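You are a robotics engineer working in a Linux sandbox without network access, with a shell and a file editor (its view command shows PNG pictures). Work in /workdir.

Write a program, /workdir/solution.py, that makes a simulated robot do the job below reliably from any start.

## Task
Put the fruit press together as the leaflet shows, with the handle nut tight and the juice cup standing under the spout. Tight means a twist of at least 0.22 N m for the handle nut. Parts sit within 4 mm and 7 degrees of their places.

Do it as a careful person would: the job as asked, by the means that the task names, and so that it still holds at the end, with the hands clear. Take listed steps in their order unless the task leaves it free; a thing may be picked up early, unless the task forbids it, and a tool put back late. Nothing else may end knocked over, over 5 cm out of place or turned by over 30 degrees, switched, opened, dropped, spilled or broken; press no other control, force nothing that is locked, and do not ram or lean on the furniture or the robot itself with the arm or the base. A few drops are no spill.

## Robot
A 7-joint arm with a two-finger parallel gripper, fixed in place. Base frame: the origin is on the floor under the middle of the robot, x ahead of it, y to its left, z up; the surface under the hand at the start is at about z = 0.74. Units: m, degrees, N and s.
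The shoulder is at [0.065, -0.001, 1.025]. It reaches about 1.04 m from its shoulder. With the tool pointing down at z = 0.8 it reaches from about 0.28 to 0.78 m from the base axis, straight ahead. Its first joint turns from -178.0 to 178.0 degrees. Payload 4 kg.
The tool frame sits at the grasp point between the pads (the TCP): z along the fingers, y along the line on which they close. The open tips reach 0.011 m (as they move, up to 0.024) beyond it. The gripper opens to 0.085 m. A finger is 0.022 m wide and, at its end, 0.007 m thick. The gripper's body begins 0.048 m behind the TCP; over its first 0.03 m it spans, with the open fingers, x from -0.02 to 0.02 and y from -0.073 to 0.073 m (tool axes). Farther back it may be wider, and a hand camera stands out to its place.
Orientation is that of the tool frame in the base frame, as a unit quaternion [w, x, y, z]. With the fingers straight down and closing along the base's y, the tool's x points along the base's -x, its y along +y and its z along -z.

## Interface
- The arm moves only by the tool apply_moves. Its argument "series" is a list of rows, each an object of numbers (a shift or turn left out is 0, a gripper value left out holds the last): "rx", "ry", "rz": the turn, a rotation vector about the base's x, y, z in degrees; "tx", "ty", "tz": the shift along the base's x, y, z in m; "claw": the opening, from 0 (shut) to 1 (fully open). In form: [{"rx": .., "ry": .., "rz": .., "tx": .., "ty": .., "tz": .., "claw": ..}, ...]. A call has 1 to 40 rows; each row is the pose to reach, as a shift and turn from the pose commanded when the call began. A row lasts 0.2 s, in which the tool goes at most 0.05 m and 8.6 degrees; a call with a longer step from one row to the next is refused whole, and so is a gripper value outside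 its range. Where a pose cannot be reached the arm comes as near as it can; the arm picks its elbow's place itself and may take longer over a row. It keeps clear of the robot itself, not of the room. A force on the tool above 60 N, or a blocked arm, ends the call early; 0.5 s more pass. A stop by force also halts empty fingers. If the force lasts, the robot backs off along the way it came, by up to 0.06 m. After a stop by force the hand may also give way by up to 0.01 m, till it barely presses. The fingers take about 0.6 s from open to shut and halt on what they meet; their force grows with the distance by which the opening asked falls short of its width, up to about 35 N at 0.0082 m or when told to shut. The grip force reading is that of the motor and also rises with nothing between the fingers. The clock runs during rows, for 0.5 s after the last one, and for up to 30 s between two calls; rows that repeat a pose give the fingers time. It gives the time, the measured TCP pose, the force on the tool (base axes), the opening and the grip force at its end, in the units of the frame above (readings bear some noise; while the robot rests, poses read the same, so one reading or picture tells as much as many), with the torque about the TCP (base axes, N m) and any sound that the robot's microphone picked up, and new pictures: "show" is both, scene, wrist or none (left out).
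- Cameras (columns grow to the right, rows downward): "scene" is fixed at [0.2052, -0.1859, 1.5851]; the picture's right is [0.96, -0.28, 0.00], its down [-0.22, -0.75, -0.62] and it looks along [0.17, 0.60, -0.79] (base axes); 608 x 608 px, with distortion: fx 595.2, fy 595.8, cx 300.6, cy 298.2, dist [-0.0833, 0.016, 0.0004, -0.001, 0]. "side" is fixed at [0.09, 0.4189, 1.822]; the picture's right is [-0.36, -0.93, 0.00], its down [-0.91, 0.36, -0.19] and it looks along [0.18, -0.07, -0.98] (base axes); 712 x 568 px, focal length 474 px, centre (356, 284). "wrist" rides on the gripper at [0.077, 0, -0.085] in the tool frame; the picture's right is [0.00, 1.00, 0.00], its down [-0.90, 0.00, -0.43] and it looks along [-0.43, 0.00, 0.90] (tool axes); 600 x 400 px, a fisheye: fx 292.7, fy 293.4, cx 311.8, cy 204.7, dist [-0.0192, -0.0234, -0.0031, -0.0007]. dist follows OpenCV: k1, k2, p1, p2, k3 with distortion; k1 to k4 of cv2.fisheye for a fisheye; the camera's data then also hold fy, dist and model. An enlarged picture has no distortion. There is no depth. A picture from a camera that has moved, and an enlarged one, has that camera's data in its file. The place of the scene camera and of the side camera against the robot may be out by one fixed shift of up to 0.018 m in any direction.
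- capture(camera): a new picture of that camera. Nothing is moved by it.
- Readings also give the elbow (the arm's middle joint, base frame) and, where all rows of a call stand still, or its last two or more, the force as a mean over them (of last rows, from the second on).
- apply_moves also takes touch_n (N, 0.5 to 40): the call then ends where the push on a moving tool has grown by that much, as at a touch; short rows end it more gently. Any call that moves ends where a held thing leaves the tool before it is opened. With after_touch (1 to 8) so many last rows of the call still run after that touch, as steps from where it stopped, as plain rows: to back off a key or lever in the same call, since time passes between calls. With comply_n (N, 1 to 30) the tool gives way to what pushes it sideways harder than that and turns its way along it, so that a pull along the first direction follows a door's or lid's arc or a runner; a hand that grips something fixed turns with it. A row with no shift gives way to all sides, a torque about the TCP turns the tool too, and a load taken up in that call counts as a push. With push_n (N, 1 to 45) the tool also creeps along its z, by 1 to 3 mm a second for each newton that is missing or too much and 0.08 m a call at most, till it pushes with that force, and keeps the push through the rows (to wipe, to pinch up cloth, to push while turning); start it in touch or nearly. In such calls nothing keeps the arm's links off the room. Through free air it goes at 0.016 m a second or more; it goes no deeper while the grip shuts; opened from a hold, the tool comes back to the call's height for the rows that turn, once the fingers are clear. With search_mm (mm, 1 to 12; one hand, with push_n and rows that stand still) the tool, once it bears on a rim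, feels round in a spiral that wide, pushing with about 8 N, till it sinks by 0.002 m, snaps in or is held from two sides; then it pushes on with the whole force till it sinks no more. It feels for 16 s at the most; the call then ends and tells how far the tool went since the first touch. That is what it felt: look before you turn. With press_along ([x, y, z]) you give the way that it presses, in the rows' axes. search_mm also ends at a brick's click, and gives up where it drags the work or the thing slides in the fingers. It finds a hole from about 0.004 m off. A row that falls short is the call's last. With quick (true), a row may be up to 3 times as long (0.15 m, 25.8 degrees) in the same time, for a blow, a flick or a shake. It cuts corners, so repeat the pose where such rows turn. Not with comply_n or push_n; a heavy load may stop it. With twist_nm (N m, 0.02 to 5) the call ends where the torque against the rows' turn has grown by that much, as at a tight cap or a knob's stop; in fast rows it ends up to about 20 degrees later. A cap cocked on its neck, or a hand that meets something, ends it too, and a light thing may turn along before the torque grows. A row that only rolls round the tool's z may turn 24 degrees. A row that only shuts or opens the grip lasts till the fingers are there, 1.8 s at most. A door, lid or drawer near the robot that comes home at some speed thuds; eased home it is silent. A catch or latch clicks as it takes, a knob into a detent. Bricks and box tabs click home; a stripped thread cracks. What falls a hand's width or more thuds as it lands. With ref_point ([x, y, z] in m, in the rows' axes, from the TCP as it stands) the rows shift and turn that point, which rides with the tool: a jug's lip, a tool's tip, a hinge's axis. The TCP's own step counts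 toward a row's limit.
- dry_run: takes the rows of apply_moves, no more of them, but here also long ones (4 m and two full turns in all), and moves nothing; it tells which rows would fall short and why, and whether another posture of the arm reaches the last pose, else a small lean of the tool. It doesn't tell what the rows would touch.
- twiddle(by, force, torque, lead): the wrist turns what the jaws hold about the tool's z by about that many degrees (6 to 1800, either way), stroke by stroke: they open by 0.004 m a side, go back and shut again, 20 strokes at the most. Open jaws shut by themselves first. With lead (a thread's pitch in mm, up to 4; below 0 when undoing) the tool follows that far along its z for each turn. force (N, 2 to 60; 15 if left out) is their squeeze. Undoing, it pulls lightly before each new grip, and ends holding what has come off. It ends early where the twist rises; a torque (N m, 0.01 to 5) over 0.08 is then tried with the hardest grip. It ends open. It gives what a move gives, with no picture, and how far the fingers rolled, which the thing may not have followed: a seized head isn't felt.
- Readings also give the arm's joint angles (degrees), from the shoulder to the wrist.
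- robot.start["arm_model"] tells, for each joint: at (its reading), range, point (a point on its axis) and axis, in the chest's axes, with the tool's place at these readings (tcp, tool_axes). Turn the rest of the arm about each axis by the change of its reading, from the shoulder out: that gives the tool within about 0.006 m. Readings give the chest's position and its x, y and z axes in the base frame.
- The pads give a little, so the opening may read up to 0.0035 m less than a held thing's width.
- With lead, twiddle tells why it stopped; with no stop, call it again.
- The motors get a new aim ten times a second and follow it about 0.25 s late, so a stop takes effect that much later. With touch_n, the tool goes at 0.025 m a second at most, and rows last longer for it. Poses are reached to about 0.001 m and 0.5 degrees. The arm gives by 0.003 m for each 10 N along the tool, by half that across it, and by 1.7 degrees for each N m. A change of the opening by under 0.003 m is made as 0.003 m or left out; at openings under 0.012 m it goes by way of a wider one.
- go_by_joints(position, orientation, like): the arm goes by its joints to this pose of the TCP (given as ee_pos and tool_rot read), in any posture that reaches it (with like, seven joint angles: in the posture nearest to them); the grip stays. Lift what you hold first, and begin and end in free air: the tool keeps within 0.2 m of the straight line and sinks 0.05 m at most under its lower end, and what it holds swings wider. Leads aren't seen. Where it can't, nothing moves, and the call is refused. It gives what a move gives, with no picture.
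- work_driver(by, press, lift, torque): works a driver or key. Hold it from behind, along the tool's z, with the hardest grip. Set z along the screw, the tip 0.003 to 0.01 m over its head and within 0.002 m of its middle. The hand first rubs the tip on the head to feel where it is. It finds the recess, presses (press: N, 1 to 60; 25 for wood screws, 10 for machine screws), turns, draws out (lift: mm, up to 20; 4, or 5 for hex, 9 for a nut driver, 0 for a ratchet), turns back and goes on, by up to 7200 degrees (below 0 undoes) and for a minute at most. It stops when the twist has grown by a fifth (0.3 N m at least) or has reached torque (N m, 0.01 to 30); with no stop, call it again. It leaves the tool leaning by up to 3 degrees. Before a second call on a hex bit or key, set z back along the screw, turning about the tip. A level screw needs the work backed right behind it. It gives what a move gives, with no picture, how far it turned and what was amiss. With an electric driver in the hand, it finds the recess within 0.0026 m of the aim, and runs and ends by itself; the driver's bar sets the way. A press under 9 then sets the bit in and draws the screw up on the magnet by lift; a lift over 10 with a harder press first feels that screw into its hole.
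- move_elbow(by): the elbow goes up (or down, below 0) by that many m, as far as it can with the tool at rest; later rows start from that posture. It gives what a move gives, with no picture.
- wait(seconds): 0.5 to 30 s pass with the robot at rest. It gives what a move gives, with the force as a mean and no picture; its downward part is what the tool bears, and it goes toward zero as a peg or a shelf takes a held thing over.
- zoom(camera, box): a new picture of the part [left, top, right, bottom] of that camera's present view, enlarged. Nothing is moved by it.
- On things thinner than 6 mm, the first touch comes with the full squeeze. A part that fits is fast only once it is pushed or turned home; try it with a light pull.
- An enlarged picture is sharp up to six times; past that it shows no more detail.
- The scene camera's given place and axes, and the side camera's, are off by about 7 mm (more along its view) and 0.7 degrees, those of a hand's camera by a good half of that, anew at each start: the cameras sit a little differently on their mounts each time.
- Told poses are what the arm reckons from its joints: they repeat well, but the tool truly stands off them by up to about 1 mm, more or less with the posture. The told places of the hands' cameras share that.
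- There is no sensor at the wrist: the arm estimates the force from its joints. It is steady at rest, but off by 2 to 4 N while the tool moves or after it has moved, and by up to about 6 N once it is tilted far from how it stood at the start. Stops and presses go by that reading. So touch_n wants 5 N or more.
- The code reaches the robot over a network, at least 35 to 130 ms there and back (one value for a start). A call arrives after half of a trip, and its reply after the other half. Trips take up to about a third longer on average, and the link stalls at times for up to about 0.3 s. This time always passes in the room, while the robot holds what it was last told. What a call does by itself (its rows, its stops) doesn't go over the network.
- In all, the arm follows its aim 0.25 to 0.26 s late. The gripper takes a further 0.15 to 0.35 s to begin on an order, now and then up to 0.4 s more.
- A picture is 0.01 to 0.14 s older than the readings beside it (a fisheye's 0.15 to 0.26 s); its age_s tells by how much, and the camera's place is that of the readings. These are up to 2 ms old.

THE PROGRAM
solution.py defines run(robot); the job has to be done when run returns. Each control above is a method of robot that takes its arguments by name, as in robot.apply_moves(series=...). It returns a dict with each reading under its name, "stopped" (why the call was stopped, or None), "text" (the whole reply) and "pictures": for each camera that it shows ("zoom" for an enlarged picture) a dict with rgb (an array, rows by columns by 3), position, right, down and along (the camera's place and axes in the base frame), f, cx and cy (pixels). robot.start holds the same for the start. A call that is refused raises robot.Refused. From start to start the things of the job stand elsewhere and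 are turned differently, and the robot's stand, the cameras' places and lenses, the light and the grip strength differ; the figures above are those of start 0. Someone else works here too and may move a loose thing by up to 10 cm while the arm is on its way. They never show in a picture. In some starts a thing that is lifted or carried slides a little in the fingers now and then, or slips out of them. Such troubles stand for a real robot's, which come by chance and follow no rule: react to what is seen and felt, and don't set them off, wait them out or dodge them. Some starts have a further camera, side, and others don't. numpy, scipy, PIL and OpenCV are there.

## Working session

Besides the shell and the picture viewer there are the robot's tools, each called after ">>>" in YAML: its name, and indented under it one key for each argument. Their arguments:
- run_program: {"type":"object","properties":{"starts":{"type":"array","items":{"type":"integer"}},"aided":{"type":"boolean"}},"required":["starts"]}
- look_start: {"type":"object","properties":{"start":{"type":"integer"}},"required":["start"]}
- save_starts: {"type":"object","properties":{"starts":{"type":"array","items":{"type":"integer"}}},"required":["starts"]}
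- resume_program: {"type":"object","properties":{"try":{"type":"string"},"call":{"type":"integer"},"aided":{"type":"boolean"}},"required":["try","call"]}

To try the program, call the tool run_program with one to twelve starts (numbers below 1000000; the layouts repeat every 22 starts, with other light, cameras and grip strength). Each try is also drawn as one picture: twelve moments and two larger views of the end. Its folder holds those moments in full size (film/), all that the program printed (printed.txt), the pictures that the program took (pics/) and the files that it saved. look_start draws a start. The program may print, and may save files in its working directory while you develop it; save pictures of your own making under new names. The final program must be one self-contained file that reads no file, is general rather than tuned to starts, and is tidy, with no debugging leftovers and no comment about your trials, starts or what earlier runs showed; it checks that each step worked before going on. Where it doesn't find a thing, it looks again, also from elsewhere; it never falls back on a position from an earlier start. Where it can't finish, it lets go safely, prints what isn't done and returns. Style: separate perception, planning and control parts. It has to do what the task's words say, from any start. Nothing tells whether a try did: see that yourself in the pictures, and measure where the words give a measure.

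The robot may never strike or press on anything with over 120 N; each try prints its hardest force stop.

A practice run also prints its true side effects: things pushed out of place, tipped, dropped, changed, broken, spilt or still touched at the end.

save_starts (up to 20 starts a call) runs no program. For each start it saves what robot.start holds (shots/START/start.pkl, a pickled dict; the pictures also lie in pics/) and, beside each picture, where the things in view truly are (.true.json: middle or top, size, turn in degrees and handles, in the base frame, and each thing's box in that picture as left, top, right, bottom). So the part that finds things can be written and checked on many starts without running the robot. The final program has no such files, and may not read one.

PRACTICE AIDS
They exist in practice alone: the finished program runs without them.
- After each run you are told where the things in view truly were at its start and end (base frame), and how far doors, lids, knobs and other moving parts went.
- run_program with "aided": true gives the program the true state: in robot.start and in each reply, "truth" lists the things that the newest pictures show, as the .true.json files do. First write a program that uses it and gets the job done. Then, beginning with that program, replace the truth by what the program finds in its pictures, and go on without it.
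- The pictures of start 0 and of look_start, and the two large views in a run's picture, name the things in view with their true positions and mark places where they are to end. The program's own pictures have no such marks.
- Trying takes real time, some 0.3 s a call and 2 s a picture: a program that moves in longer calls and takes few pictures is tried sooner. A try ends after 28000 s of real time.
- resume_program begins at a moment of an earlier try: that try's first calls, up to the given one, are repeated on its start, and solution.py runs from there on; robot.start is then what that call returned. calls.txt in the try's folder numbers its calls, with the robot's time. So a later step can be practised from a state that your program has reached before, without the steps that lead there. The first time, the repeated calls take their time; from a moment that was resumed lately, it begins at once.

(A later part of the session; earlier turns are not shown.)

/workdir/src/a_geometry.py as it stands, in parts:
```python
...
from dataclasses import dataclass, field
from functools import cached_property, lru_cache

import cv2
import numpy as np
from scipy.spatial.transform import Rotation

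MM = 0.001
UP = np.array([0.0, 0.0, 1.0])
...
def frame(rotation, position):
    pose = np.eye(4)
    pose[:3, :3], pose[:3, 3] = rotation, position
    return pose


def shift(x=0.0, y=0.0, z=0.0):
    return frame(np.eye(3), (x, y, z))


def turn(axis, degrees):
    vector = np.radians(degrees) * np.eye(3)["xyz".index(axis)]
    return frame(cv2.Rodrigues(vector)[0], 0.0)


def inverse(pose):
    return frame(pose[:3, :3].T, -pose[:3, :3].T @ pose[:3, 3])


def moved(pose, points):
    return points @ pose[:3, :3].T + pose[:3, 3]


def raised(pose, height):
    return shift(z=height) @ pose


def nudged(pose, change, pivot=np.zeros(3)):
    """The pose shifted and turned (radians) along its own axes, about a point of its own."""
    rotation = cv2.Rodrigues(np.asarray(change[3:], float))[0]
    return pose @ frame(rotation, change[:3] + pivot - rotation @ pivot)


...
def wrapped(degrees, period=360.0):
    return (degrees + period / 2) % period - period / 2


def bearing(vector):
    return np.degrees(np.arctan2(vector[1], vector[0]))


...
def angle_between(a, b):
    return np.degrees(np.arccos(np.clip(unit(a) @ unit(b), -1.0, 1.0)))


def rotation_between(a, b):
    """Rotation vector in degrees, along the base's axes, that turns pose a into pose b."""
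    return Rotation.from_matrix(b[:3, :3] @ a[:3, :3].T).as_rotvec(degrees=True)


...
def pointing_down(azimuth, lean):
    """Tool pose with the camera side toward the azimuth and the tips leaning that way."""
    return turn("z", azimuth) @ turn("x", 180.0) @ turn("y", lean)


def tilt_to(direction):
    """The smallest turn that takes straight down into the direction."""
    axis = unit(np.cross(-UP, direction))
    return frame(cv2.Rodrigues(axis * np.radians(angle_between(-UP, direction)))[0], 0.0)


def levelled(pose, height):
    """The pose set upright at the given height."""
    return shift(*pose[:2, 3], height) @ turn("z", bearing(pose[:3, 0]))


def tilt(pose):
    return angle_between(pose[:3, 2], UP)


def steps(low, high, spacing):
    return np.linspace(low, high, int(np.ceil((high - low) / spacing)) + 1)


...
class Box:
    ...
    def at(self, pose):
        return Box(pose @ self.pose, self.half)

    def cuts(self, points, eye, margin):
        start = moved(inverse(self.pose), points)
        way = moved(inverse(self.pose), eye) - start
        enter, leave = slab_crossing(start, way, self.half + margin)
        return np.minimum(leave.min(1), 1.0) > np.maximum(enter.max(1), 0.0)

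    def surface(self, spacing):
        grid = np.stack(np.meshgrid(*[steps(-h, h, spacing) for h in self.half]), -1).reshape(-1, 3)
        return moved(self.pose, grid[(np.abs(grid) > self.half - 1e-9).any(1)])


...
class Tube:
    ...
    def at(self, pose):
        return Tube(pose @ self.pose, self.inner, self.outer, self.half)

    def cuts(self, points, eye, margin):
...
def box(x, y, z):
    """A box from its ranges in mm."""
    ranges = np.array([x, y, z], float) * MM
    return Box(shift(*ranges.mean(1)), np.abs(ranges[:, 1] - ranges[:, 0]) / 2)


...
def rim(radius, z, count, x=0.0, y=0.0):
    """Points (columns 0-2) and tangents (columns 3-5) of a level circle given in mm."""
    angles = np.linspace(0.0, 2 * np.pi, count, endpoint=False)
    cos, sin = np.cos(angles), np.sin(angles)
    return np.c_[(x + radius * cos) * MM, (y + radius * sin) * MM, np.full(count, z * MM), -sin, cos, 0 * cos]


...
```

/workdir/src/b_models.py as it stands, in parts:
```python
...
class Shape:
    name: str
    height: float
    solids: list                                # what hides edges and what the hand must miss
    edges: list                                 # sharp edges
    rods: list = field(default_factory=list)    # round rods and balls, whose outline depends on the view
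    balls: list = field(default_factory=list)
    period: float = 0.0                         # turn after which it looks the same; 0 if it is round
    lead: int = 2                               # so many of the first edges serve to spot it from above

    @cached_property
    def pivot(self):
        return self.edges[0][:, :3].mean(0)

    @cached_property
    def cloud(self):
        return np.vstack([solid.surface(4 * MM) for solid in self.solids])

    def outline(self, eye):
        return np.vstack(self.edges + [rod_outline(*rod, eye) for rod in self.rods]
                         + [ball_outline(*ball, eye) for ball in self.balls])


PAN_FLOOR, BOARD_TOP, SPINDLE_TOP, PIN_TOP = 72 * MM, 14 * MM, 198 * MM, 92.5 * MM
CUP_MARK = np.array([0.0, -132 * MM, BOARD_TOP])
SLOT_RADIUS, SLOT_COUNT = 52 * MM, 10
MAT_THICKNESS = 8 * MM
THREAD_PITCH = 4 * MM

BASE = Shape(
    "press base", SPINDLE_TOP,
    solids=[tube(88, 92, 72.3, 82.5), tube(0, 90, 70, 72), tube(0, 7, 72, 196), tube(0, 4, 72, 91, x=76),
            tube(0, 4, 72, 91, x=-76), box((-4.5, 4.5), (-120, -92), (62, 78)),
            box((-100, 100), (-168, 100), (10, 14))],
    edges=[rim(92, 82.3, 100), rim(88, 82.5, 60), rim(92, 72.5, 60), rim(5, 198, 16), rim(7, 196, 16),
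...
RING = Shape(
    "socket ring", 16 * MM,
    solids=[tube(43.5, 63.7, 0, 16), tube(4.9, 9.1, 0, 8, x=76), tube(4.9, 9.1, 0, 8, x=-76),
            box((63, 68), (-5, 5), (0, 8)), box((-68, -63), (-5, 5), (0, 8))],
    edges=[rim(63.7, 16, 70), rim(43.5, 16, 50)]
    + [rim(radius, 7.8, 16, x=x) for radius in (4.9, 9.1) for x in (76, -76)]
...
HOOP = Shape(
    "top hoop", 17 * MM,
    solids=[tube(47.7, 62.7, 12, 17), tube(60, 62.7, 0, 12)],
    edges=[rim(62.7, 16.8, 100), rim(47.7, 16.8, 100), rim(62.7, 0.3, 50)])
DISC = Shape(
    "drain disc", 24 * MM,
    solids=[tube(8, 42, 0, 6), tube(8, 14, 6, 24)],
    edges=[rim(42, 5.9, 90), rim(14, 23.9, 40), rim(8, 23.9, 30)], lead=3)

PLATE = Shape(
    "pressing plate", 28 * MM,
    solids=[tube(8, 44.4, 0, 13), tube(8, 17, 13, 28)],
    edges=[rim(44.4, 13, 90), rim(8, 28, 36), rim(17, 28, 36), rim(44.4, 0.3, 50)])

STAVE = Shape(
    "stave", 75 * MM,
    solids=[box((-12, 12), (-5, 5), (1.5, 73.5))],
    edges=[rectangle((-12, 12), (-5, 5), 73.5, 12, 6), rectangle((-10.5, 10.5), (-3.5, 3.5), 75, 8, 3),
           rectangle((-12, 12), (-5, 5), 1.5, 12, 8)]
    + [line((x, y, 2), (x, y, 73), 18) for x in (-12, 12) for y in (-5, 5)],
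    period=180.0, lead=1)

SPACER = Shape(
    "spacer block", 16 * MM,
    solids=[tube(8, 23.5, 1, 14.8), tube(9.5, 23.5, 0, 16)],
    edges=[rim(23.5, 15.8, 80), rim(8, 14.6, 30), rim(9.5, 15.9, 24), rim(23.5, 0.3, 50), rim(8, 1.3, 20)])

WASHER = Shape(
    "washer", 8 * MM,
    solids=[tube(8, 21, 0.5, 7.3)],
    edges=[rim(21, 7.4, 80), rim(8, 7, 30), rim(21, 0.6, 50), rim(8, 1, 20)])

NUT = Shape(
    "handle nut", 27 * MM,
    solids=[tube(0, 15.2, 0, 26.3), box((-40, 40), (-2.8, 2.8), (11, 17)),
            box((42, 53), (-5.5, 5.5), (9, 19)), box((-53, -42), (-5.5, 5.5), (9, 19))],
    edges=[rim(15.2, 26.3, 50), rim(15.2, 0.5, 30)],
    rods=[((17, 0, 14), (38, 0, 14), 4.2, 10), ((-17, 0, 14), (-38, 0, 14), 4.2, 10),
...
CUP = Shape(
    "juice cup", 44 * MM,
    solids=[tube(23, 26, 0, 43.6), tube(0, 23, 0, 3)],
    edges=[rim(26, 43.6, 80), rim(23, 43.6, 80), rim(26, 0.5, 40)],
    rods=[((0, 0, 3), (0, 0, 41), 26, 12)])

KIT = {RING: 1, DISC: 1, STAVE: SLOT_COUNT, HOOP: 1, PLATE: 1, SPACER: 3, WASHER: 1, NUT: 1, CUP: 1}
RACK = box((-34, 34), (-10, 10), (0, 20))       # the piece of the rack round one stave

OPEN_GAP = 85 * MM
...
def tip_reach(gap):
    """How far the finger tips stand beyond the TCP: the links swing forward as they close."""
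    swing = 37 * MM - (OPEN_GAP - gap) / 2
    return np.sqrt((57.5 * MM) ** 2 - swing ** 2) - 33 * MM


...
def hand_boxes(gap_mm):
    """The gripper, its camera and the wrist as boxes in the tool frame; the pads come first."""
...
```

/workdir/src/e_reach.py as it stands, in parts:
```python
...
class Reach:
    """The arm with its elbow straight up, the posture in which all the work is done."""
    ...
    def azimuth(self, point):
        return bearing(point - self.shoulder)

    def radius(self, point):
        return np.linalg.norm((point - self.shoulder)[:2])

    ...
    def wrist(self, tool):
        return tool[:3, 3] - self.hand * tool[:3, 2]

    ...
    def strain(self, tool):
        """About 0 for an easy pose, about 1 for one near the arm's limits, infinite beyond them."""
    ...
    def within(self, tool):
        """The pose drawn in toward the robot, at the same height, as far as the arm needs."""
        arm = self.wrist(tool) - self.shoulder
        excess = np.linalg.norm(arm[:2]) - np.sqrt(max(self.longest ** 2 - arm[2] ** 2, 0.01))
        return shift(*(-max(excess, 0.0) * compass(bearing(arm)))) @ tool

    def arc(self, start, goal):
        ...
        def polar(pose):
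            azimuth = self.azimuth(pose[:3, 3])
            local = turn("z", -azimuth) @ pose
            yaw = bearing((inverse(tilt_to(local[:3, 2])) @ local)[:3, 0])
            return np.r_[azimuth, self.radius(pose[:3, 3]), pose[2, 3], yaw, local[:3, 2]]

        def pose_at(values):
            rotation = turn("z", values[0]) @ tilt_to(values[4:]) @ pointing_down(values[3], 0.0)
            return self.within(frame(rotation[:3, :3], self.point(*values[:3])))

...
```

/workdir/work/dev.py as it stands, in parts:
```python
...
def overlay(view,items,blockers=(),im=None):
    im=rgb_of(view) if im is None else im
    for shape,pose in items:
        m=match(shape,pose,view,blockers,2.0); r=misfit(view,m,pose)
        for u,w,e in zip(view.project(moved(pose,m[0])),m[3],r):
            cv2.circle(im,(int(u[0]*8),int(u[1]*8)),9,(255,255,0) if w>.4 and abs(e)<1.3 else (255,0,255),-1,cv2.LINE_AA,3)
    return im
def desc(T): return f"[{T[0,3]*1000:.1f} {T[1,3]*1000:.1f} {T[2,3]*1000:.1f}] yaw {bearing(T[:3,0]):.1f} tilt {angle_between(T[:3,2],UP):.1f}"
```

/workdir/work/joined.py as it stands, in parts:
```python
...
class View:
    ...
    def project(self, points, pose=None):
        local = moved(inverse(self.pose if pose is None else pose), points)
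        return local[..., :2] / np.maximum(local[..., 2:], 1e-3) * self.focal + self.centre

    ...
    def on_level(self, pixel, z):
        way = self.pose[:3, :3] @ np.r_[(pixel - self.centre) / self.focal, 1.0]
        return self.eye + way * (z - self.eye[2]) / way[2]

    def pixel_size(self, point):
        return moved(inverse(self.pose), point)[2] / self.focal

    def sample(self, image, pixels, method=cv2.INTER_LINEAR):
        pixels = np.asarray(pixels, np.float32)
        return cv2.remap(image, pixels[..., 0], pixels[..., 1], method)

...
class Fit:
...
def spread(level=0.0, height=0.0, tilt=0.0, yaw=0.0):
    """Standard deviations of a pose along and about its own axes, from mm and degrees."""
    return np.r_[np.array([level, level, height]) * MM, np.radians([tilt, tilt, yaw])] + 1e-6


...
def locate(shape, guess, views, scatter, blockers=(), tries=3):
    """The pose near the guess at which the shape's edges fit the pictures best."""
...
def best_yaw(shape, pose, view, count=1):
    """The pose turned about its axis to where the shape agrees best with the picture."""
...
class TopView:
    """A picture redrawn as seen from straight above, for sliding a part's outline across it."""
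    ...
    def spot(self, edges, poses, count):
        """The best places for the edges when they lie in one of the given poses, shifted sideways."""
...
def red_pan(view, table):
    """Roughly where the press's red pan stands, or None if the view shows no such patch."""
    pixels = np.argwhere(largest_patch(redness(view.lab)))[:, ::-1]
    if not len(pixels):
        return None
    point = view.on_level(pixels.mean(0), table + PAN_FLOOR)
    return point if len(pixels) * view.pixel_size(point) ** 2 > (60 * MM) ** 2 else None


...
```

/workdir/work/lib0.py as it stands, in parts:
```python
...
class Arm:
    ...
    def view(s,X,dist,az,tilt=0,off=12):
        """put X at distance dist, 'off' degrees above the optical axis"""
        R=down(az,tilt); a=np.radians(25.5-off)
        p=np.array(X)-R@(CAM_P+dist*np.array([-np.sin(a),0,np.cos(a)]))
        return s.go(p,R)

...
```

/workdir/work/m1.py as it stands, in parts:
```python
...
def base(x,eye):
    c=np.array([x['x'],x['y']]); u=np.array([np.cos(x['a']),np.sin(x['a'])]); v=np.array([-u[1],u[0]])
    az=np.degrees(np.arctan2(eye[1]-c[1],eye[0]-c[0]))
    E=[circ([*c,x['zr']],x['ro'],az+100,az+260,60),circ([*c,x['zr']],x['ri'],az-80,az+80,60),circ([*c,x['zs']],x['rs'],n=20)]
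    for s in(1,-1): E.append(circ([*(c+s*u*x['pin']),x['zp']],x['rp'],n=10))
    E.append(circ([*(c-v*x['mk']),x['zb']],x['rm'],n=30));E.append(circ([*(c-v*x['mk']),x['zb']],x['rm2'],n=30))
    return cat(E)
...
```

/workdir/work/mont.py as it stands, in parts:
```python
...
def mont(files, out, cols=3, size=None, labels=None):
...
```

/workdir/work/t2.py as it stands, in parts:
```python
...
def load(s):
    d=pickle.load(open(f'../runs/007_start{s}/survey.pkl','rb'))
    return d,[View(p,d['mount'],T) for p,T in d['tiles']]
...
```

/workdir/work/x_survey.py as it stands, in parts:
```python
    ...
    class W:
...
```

```bash
cd /workdir/src; python3 - <<'E'
s=open('a_geometry.py').read()
s=s.replace('''    def surface(self, spacing):
        grid = np.stack''','''    @cached_property
    def corners(self):
        return self.surface(np.inf)

    def surface(self, spacing):
        grid = np.stack''')
s=s.replace("return np.linspace(low, high, int(np.ceil((high - low) / spacing)) + 1)","return np.linspace(low, high, max(int(np.ceil((high - low) / spacing)), 1) + 1)")
open('a_geometry.py','w').write(s)

s=open('b_models.py').read()
s=s.replace('''    height: float
    solids''','''    height: float
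    radius: float                               # of the room that its body takes on the table
    solids''')
s=s.replace('''    lead: int = 2                               # so many of the first edges serve to spot it from above
''','''    tint: str = ""                              # the colour of its top, where that tells it apart
''')
s=s.replace('''    def outline(self, eye):''','''    @cached_property
    def hull(self):
        return self.cloud[ConvexHull(self.cloud).vertices]

    def outline(self, eye):''')
s=s.replace('"press base", SPINDLE_TOP,','"press base", SPINDLE_TOP, 92 * MM,')
s=s.replace('"socket ring", 16 * MM,','"socket ring", 16 * MM, 64 * MM,')
s=s.replace('"top hoop", 17 * MM,','"top hoop", 17 * MM, 63 * MM,')
s=s.replace('"drain disc", 24 * MM,','"drain disc", 24 * MM, 42 * MM,')
s=s.replace('rim(8, 23.9, 30)], lead=3)','rim(8, 23.9, 30)],\n    tint="grey")')
s=s.replace('"pressing plate", 28 * MM,','"pressing plate", 28 * MM, 44 * MM,')
s=s.replace('rim(44.4, 0.3, 50)])','rim(44.4, 0.3, 50)],\n    tint="warm")')
s=s.replace('"stave", 75 * MM,','"stave", 75 * MM, 18 * MM,')
s=s.replace('period=180.0, lead=1)\n\nSPACER','period=180.0, tint="warm")\n\nSPACER')
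s=s.replace('"spacer block", 16 * MM,','"spacer block", 16 * MM, 23 * MM,')
s=s.replace('rim(8, 1.3, 20)])','rim(8, 1.3, 20)],\n    tint="warm")')
s=s.replace('"washer", 8 * MM,','"washer", 8 * MM, 21 * MM,')
s=s.replace('rim(8, 1, 20)])','rim(8, 1, 20)],\n    tint="warm")')
s=s.replace('"handle nut", 27 * MM,','"handle nut", 27 * MM, 20 * MM,')
s=s.replace('period=180.0, lead=1)','period=180.0, tint="red")')
s=s.replace('"juice cup", 44 * MM,','"juice cup", 44 * MM, 26 * MM,')
s=s.replace('rods=[((0, 0, 3), (0, 0, 41), 26, 12)])','rods=[((0, 0, 3), (0, 0, 41), 26, 12)],\n    tint="grey")')
s=s.replace('''RACK = box((-34, 34), (-10, 10), (0, 20))       # the piece of the rack round one stave
''','''RACK = box((-28, 28), (-9, 9), (0, 16))                                 # the piece of the rack round one stave
LEAFLET = box((0, 4), (-210, 210), (0, 297)).at(turn("y", 30.0))        # leans back from its foot along x
''')
open('b_models.py','w').write(s)
s=open('a_geometry.py').read()
s=s.replace("from scipy.spatial.transform","from scipy.spatial import ConvexHull\nfrom scipy.spatial.transform")
open('a_geometry.py','w').write(s)

s=open('e_reach.py').read()
s=s.replace('''            local = turn("z", -azimuth) @ pose
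            yaw = bearing((inverse(tilt_to(local[:3, 2])) @ local)[:3, 0])
            return np.r_[azimuth, self.radius(pose[:3, 3]), pose[2, 3], yaw, local[:3, 2]]
''','''            yaw = heading(pose)
            return np.r_[azimuth, self.radius(pose[:3, 3]), pose[2, 3], wrapped(yaw - azimuth),
                         (turn("z", -yaw) @ pose)[:3, 2]]
''')
s=s.replace('''turn("z", values[0]) @ tilt_to(values[4:]) @ pointing_down(values[3], 0.0)''','''turn("z", values[0] + values[3]) @ tilt_to(values[4:]) @ pointing_down(0.0, 0.0)''')
open('e_reach.py','w').write(s)
s=open('a_geometry.py').read()
s=s.replace('''def levelled(''','''def heading(tool):
    """The azimuth of the tool's camera side once its lean is taken out."""
    return bearing((inverse(tilt_to(tool[:3, 2])) @ tool)[:3, 0])


def levelled(''')
open('a_geometry.py','w').write(s)
E
cat > d_find.py <<'E'


# ======================================================================================
# Perception: finding things, and keeping track of them
# ======================================================================================

TABLE_GUESS = 0.74
CONVINCING = 0.45       # support above which a fit near an expected pose is believed

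TINTS = {
    "": lambda light, a, b: True,
    "red": lambda light, a, b: (a > 16) & (a > 0.9 * b) & (b > 0),
    "warm": lambda light, a, b: (a > -0.08 * light) & (a < 0.8 * b) & (b > 4),
    "grey": lambda light, a, b: (np.abs(a) < 7) & (b < 11),
    "pale": lambda light, a, b: (light > 35) & (a > -0.09 * light) & (b < 0.12 * light),
}


def tinted(tint, lab):
    return TINTS[tint](*np.moveaxis(lab, -1, 0))


@dataclass(eq=False)
class Item:
    shape: Shape
    pose: np.ndarray
    quality: float = 1.0
    missed: list = field(default_factory=list)      # tool poses from which gripping it has failed

    @property
    def centre(self):
        return moved(self.pose, UP * self.shape.height / 2)

    @property
    def hull(self):
        return moved(self.pose, self.shape.hull)

    @property
    def solids(self):
        return [solid.at(self.pose) for solid in self.shape.solids]

    def overlaps(self, other):
        return np.linalg.norm(self.centre - other.centre) < 0.8 * (self.shape.radius + other.shape.radius)


def red_pan(view, table):
    """Roughly where the press's red pan stands, or None if the view shows no such patch."""
    count, _, stats, middles = cv2.connectedComponentsWithStats(tinted("red", view.lab).astype(np.uint8))
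    if count < 2:
        return None
    largest = stats[1:, cv2.CC_STAT_AREA].argmax() + 1
    point = view.on_level(middles[largest], table + PAN_FLOOR)
    return point if stats[largest, cv2.CC_STAT_AREA] * view.pixel_size(point) ** 2 > (60 * MM) ** 2 else None


def spot_base(view, table, mounted=()):
    """The best fit of the press base anywhere in the view; mounted are the solids on it, in its frame."""
    rims = np.vstack(BASE.edges[:2])[::2]
    guesses = [guess for _, pose in TopView(view, table + PAN_FLOOR).spot(rims, [shift(z=table)], 1)
               for guess in best_yaw(BASE, pose, view, 4)]
    fits = [locate(BASE, guess, [view], spread(3, 6, 0.3, 2), [solid.at(guess) for solid in mounted], tries=1)
            for guess in guesses]
    return max(fits, key=lambda fit: fit.support, default=Fit(np.eye(4), 0.0, 0.0))


def top_outline(shape, pose):
    """Some of the edges that show from straight above."""
    eye = moved(inverse(pose), pose[:3, 3] + UP)
    edges = shape.outline(eye)
    points = moved(pose, edges[:, :3])
    shown = ~np.any([solid.cuts(edges[:, :3], eye, -0.4 * MM) for solid in shape.solids], axis=0)
    edges = edges[shown & (np.abs(edges[:, 3:] @ pose[2, :3]) < 0.5) & (points[:, 2] > pose[2, 3] + 3 * MM)]
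    return edges[::len(edges) // 80 + 1]


def judge(shape, fit, view, level):
    """How credible a fit is: by its edges, by how much of it shows, by its colour and by its height."""
    pixels = view.project(moved(fit.pose, shape.pivot + 0.85 * (shape.edges[0][::3, :3] - shape.pivot)))
    colour = np.median(view.sample(view.lab, pixels[None])[0], axis=0)
    shown = min(fit.seen / (0.55 * len(shape.outline(UP))), 1.0)
    afloat = abs(moved(fit.pose, shape.hull)[:, 2].min() - level)
    return fit.support * shown * (1.0 if tinted(shape.tint, colour) else 0.6) * (1.0 if afloat < 14 * MM else 0.6)


def detect(view, shapes, level, blockers=()):
    """The parts of the given shapes that the view shows standing at about that level."""
    top, candidates, found = TopView(view, level + 0.02), [], []
    for shape in shapes:
        upright = shift(z=level)
        if shape is RING:
            edges, poses = np.vstack(shape.edges[:2])[::2], [upright]
        else:
            edges = top_outline(shape, upright)
            poses = [upright @ turn("z", yaw) for yaw in np.arange(0.0, shape.period or 1.0, 9.0)]
        candidates += [(score, Item(shape, pose)) for score, pose in top.spot(edges, poses, 2 * KIT[shape] + 1)]
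    for score, item in sorted(candidates, key=lambda pair: -pair[0]):
        shape = item.shape
        if score < 0.3 or any(item.overlaps(other) and other.quality > 0.78 for other in found):
            continue
        guess = best_yaw(shape, item.pose, view)[0] if shape is RING else item.pose
        scatter = spread(2, 2, 0.5, 5) if shape is STAVE else spread(2, 4, 5, 5)
        fit = locate(shape, guess, [view], scatter, blockers, tries=1)
        found.append(Item(shape, fit.pose, judge(shape, fit, view, level)))
    return [item for item in found if item.quality > 0.55]


def find_leaflet(views, guess):
    """The leaflet's solid, placed where it covers the most pale pixels; None if it isn't in the views."""
    across, along = np.meshgrid(np.linspace(-1.15, 1.15, 16), np.linspace(-1.2, 1.0, 14))
    points = moved(LEAFLET.pose, np.c_[0 * across.ravel(), across.ravel(), along.ravel()] * LEAFLET.half)
    signs = np.where(np.maximum(np.abs(across), np.abs(along)).ravel() <= 1.0, 1.0, -1.0)
    masks = [cv2.blur(np.where(tinted("pale", view.lab), 1.0, -1.0).astype(np.float32), (15, 15)) for view in views]
    random, best, score = np.random.default_rng(0), guess, 0.0
    for scale in (1.0, 0.4, 0.15, 0.05):
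        trials = [nudged(best, change) for change in random.normal(size=(400, 6)) * spread(100, 0, 0, 15) * scale]
        placed = np.array([moved(pose, points) for pose in trials])
        scores = sum(view.sample(mask, view.project(placed).clip(-9, 9999)) @ signs for view, mask in zip(views, masks))
        if scores.max() > score:
            best, score = trials[scores.argmax()], scores.max()
    return LEAFLET.at(best) if score > 0.2 * len(points) else None


class World:
    """What the robot believes about the table."""

    def __init__(self, base_pose):
        self.table = base_pose[2, 3]
        self.base = Item(BASE, levelled(base_pose, self.table))
        self.mounted, self.loose = [], []
        self.fixtures = []      # solids that are no parts: the leaflet and the rack
        self.vacated = []       # parts as they lay before they were picked up

    def anchor(self, shape):
        return next(item for item in [self.base] + self.mounted if item.shape is shape)

    def move_press(self, anchor, pose):
        """One part of the press has been seen at this pose; the rest goes with it."""
        change = pose @ inverse(anchor.pose)
        for item in [self.base] + self.mounted:
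            item.pose = change @ item.pose

    def level_press(self):
        self.move_press(self.base, levelled(self.base.pose, self.table))

    def wanted(self, shape):
        return KIT[shape] - sum(item.shape is shape for item in self.mounted)

    def lacking(self):
        return [shape for shape in KIT if sum(item.shape is shape for item in self.loose) < self.wanted(shape)]

    def merge(self, found):
        """Take in sightings. Where they clash, or there are too many of a kind, the more credible stay."""
        candidates, self.loose = self.loose + found, []
        for item in sorted(candidates, key=lambda item: -item.quality):
            taken = any(item.overlaps(other) for other in self.loose) or any(
                np.linalg.norm(item.centre - other.centre) < 12 * MM for other in self.mounted)
            if not taken and item.shape in self.lacking():
                self.loose.append(item)

    def lose(self, item):
        """The part isn't where it was, so older sightings count for less than new ones."""
        self.loose = [other for other in self.loose if other is not item]
        for other in self.loose:
            other.quality = min(other.quality, 0.55)

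    def others(self, point, radius, without):
        items = [self.base] + self.mounted + self.loose
        return [item for item in items if item is not without
                and np.linalg.norm((item.centre - point)[:2]) < radius + 2 * item.shape.radius]

    def blockers(self, point, without=None):
        """The solids that may hide something at the point from a camera above."""
        return [solid for item in self.others(point, 0.1, without) for solid in item.solids]

    def cloud(self, point, without=None):
        """Points on everything that a hand working at the point might hit."""
        points = [moved(item.pose, item.shape.cloud) for item in self.others(point, 0.3, without)]
        points = np.vstack(points + [solid.surface(6 * MM) for solid in self.fixtures] + [np.zeros((0, 3))])
        return points[np.linalg.norm(points - point, axis=1) < 0.38]
E
cat > f_plan.py <<'E'


# ======================================================================================
# Planning: the leaflet's steps, and how to hold each part for them
# ======================================================================================

@dataclass(eq=False)
class Step:
    shape: Shape
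    seats: list             # where the part may end, in the anchor's frame
    entry: float            # how far above its seat it meets what guides it
    anchor: Shape = BASE    # the part of the press that the seats belong to; None for the table
    spin: bool = True       # whether it may end turned any way
    drop: float = 0.0       # how far it may slide down by itself where the hand can't follow
    slide: float = 0.0      # from how far in front of its seat it comes in sideways
    upright: bool = False   # whether the tool has to stand along the part's axis


def leaflet_steps():
    def on_spindle(shape, level, **options):
        return Step(shape, [shift(z=level)], SPINDLE_TOP - level, **options)

    stack = PAN_FLOOR + np.cumsum([shape.height for shape in (DISC, PLATE, SPACER, SPACER, SPACER, WASHER)])
    slots = [turn("z", 360.0 / SLOT_COUNT * k) @ shift(x=SLOT_RADIUS) @ turn("z", 90.0) for k in range(SLOT_COUNT)]
    return [Step(RING, [shift(z=PAN_FLOOR)], PIN_TOP - PAN_FLOOR, spin=False),
            on_spindle(DISC, PAN_FLOOR, drop=45 * MM),
            *(Step(STAVE, [slot], RING.height, RING, spin=False) for slot in slots),
            Step(HOOP, [shift(z=STAVE.height - HOOP_SKIRT)], HOOP_SKIRT, RING),
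            on_spindle(PLATE, stack[0], drop=25 * MM),
            *(on_spindle(SPACER, level, drop=15 * MM) for level in stack[1:4]),
            on_spindle(WASHER, stack[4], drop=8 * MM),
            on_spindle(NUT, stack[5], upright=True),
            Step(CUP, [shift(*CUP_MARK)], 0.0, slide=22 * MM)]


@dataclass(eq=False)
class Hold:
    pose: np.ndarray        # the tool in the part's frame
    width: float
    depth: float            # how far the pads reach down over the part
    lean: float
    cost: float
    kind: tuple             # the same for holds that differ only by a turn of a round part


def pinches(shape, width, lows, azimuths=range(0, 360, 15), offset=0.0):
    """Holds on two upright faces of a part. The tips come down to the lows; all measures in mm.

    The tool leans about the line on which the fingers close, so that the pads lie flat. Each hold
    has the middle of the pads' overlap with the part on the line that they squeeze.
    """
    pad = np.stack(np.meshgrid(steps(-11, 11, 1), 0, steps(-37, 0, 1)), -1).reshape(-1, 3) * MM
    pad[:, 2] += tip_reach(width * MM)
    holds = []
    for lean, low in product((0, 10, 20, 27, 35, 45, -15, -25, -33), lows):
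        points = moved(pointing_down(0.0, lean), pad)
        lift = low * MM - points[:, 2].min()
        touching = points[points[:, 2] + lift <= shape.height]
        cost = (lean / 35) ** 2 + (lean < 0) * 0.3 + 120 / len(touching)
        for side in {offset, -offset}:
            pose = shift(-touching[:, 0].mean(), side * MM, lift) @ pointing_down(0.0, lean)
            holds += [Hold(turn("z", azimuth) @ pose, width * MM, shape.height - low * MM, lean, cost,
                           (lean, low, side, shape.period and azimuth)) for azimuth in azimuths]
    return holds


@lru_cache(maxsize=None)
def holds_for(shape):
    return pinches(shape, **{
        RING: dict(width=21.6, lows=[2], offset=52.9),
        HOOP: dict(width=16.3, lows=[3, 6], offset=54.55),
        DISC: dict(width=28, lows=[7.5, 11]),
        PLATE: dict(width=34, lows=[14.5, 18, 21]),
        STAVE: dict(width=10, lows=[48, 54, 60], azimuths=[0, 180]),
        SPACER: dict(width=47, lows=[2.5, 6, 9]),
        WASHER: dict(width=42, lows=[1.3]),
        NUT: dict(width=30.4, lows=[6, 19.5], azimuths=[-30, -15, 0, 15, 30, 150, 165, 180, 195, 210]),
        CUP: dict(width=52, lows=[20, 28]),
    }[shape])


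@dataclass
class Plan:
    step: Step
    hold: Hold
    seat: np.ndarray        # in the anchor's frame, turned the way that the part will end
    drop: float
    cost: float


PICK_ROOM, RELEASE_ROOM = 14 * MM, 8 * MM       # by so much the jaws stand wider than the part


@lru_cache(maxsize=None)
def hand_arrays(gap_mm):
    boxes = hand_boxes(gap_mm)
    return (np.array([inverse(b.pose) for b in boxes]), np.array([b.half for b in boxes]),
            np.array([b.corners for b in boxes]))


def crowding(tool, gap, cloud, table):
    """0 if every box of the hand has room, more as they come near something, infinite if one hits it."""
    inverses, halves, corners = hand_arrays(round(gap / MM))
    room = moved(tool, corners)[..., 2].min(1) - table + 2 * MM
    points = moved(inverse(tool), cloud)
    points = points[((points > corners.min((0, 1)) - 0.01) & (points < corners.max((0, 1)) + 0.01)).all(1)]
    if len(points):
        outside = np.abs(points @ inverses[:, :3, :3].transpose(0, 2, 1) + inverses[:, None, :3, 3]) - halves[:, None]
        room = np.minimum(room, np.sqrt((outside.clip(min=0.0) ** 2).sum(2).min(1)))
    wanted = np.where(np.arange(len(room)) < 2, 4 * MM, 8 * MM)
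    return np.inf if room.min() <= 0.0 else float((np.maximum(1 - room / wanted, 0.0) ** 2).sum())


class Planner:
    def __init__(self, world, reach):
        self.world, self.reach = world, reach
        self.ceiling = world.table + SPINDLE_TOP + 30 * MM      # above this nothing stands near the press
        self.area = None

    def mark_area(self):
        """Between the robot and the parts there is surely no wall."""
        points = [self.reach.shoulder, self.world.base.centre] + [item.centre for item in self.world.loose]
        self.area = cv2.convexHull(np.array(points, np.float32)[:, :2])

    def awkwardness(self, tool):
        outside = -cv2.pointPolygonTest(self.area, tuple(map(float, self.reach.wrist(tool)[:2])), True)
        return self.reach.strain(tool) + max(outside / 0.06, 0.0) ** 2

    def anchor_pose(self, step):
        return self.world.anchor(step.anchor).pose if step.anchor else np.eye(4)

    def lowest(self, tool, load):
        """The height of the lowest point of the hand and of its load, given as points in the tool frame."""
        return moved(tool, np.vstack([*hand_arrays(20)[2], *hand_arrays(85)[2], *load]))[:, 2].min()

    def aloft(self, tool, load=()):
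        """The pose lifted to where it passes over everything."""
        return self.reach.within(raised(tool, max(self.ceiling - self.lowest(tool, load), 0.0)))

    def standoff(self, tool, load=()):
        """The pose drawn back along the fingers to that height, where the camera has the place in view."""
        back = max((self.ceiling - self.lowest(tool, load)) / -tool[2, 2], 0.07)
        return self.reach.within(tool @ shift(x=-20 * MM if len(load) else 0.0, z=-back))

    def placing(self, step, hold, cloud=None, limit=np.inf):
        """The best way to put down a part that is held so, or None if there is none under the cost limit."""
        if step.upright and (angle_between(hold.pose[:3, 2], -UP) > 4.0 or hold.depth > NUT_FREE_TOP + 2 * MM):
            return None
        anchor, best = self.anchor_pose(step), None
        yaws = np.arange(0.0, 360.0, 18.0) - heading(hold.pose) if step.spin else (0.0, 180.0)
        options = []
        for seat in (seat @ turn("z", yaw) for seat in step.seats for yaw in yaws):
            tool = anchor @ seat @ hold.pose
            options.append((self.awkwardness(tool) + self.reach.strain(raised(tool, step.entry + 0.015)), seat))
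        for base_cost, seat in sorted(options, key=lambda option: option[0]):
            tool = anchor @ seat @ hold.pose
            for drop in np.arange(0.0, step.drop + 1e-6, 4 * MM):
                cost = base_cost + drop / (8 * MM)
                if cost >= limit:
                    break
                points = self.world.cloud(tool[:3, 3]) if cloud is None else cloud
                for gap in (hold.width, hold.width + RELEASE_ROOM):
                    cost += crowding(raised(tool, drop), gap, points, self.world.table) / 2 if cost < limit else 0.0
                if cost < limit:
                    best, limit = Plan(step, hold, seat, drop, cost), cost
        return best

    def transfer(self, item, step, present):
        """The best way to take the part from where it lies to the step's seat, or None."""
        world, options = self.world, []
        for hold in holds_for(item.shape):
            tool = item.pose @ hold.pose
            if angle_between(tool[:3, 2], -UP) < 52.0:
                again = sum(np.linalg.norm(rotation_between(tool, miss)) < 35.0 for miss in item.missed)
                swing = np.linalg.norm(rotation_between(present, tool)) / 360.0
                options.append((hold.cost + self.awkwardness(tool) + 3.0 * again + swing, hold))
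        around, itself = world.cloud(item.centre, without=item), moved(item.pose, item.shape.cloud)
        at_seat = world.cloud((self.anchor_pose(step) @ step.seats[0])[:3, 3], without=item) if step.anchor else None
        best, limit, placings = None, np.inf, {}
        for cost, hold in sorted(options, key=lambda option: option[0]):
            if cost >= limit:
                break
            if hold.kind not in placings:
                placings[hold.kind] = self.placing(step, hold, at_seat, limit - cost)
            placing = placings[hold.kind]
            if placing is None or cost + placing.cost >= limit:
                continue
            tool = item.pose @ hold.pose
            cost += placing.cost + crowding(tool, hold.width + PICK_ROOM, np.vstack([around, itself]), world.table)
            if cost < limit and np.isfinite(crowding(tool, hold.width, around, world.table)):
                seat = placing.seat @ turn("z", heading(placing.hold.pose) - heading(hold.pose))
                best, limit = Plan(step, hold, seat, placing.drop, cost), cost
        return best

    def parking(self, shape):
        """A step that sets a part down where another one has lain, to take it anew from there."""
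        spots = [item for item in self.world.vacated if tilt(item.pose) < 2.0 and item.shape is not STAVE]
        seats = [levelled(item.pose, item.pose[2, 3]) for item in spots
                 if np.linalg.norm(self.world.cloud(item.centre) - item.centre, axis=1).min(initial=1.0) > 0.065
                 and self.reach.strain(shift(*item.centre) @ pointing_down(self.reach.azimuth(item.centre), 0)) < 0.1]
        return Step(shape, seats, 10 * MM, anchor=None)
E
python3 - <<'E'
s=open('a_geometry.py').read()
s=s.replace("from functools import cached_property, lru_cache\n","from functools import cached_property, lru_cache\nfrom itertools import product\n")
open('a_geometry.py','w').write(s)
s=open('b_models.py').read()
s=s.replace("MAT_THICKNESS = 8 * MM\n","MAT_THICKNESS = 8 * MM\nHOOP_SKIRT = 12 * MM        # how far the hoop reaches down over the staves\nNUT_FREE_TOP = 8 * MM       # how far the nut's hub stands above its handle\n")
open('b_models.py','w').write(s)
E
cd ../work; cat > t3.py <<'E'
from t2 import *
for s in map(int,sys.argv[1:]):
    d,views=load(s); W=World(d['base']); R=Reach(pickle.load(open(f'../shots/{s}/start.pkl','rb'))); t0=time.time()
    for v in views: W.merge(detect(v,KIT,W.table+.006,W.base.solids))
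    t1=time.time(); az=R.azimuth(W.base.centre)
    lf=find_leaflet(views,shift(*R.point(az,R.radius(W.base.centre)+.2,W.table))@turn('z',az))
    print('==',s,round(t1-t0),round(time.time()-t1,1),[x.name for x in W.lacking()],' '.join(f'{i.shape.name.split()[-1]}{i.quality*100:.0f}' for i in W.loose),desc(lf.pose) if lf else None)
    if lf: W.fixtures.append(lf)
    ims=[]
    for v in views:
        im=overlay(v,[(i.shape,i.pose) for i in W.loose])
        if lf:
            for u in v.project(lf.surface(.015)): cv2.circle(im,tuple(np.clip(u,-9,999).astype(int).tolist()),2,(255,0,0),-1)
        ims.append(im)
    pickle.dump((ims,[(i.shape.name,i.pose) for i in W.loose],lf and lf.pose,d['base']),open(f'w{s}.pkl','wb'))
E
(python3 t3.py 0 3 7 & python3 t3.py 10 14 17; wait); python3 -c "
import pickle; from mont import mont
mont([pickle.load(open(f'w{s}.pkl','rb'))[0][k] for s in (0,7,14) for k in (1,2,3,4)],'m.png',4,420,None)"
```

```text
== 0 41 0.1 [] disc93 washer91 hoop86 plate83 ring80 block76 cup76 stave75 block75 block74 stave73 stave73 nut72 stave72 stave72 stave68 stave68 stave65 stave65 stave64 [568.9 650.4 867.0] yaw 38.0 tilt 30.0
== 3 38 0.1 [] washer94 disc91 ring89 hoop87 plate87 stave86 block85 block85 block85 stave84 stave84 stave83 stave83 stave83 stave80 stave80 stave76 stave76 cup75 nut65 [568.9 696.4 868.4] yaw 46.5 tilt 30.0
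== 7 38 0.1 [] disc90 plate87 block83 ring82 block81 block79 stave78 stave78 washer78 stave77 hoop76 stave75 stave75 stave74 stave74 stave74 nut73 stave73 cup72 stave71 [582.9 760.9 867.5] yaw 37.4 tilt 30.0
== 10 38 0.1 [] washer94 disc93 ring90 plate86 hoop84 stave84 stave84 block84 stave83 block82 stave81 stave81 stave80 stave80 block78 cup78 stave78 stave77 nut76 stave76 [483.1 633.3 868.2] yaw 35.7 tilt 30.0
== 14 39 0.1 ['stave'] disc88 plate82 block76 block76 ring74 block73 stave71 washer71 stave71 stave71 hoop71 cup69 stave68 stave68 stave68 stave67 stave66 nut66 stave61 [543.3 713.0 868.1] yaw 37.5 tilt 30.0
== 17 40 0.1 [] hoop87 disc85 washer84 plate83 ring82 block81 stave80 stave80 stave79 stave79 block78 stave78 stave77 nut76 stave76 block75 stave75 stave72 cup72 stave63 [695.5 657.2 867.8] yaw 50.5 tilt 30.0
```

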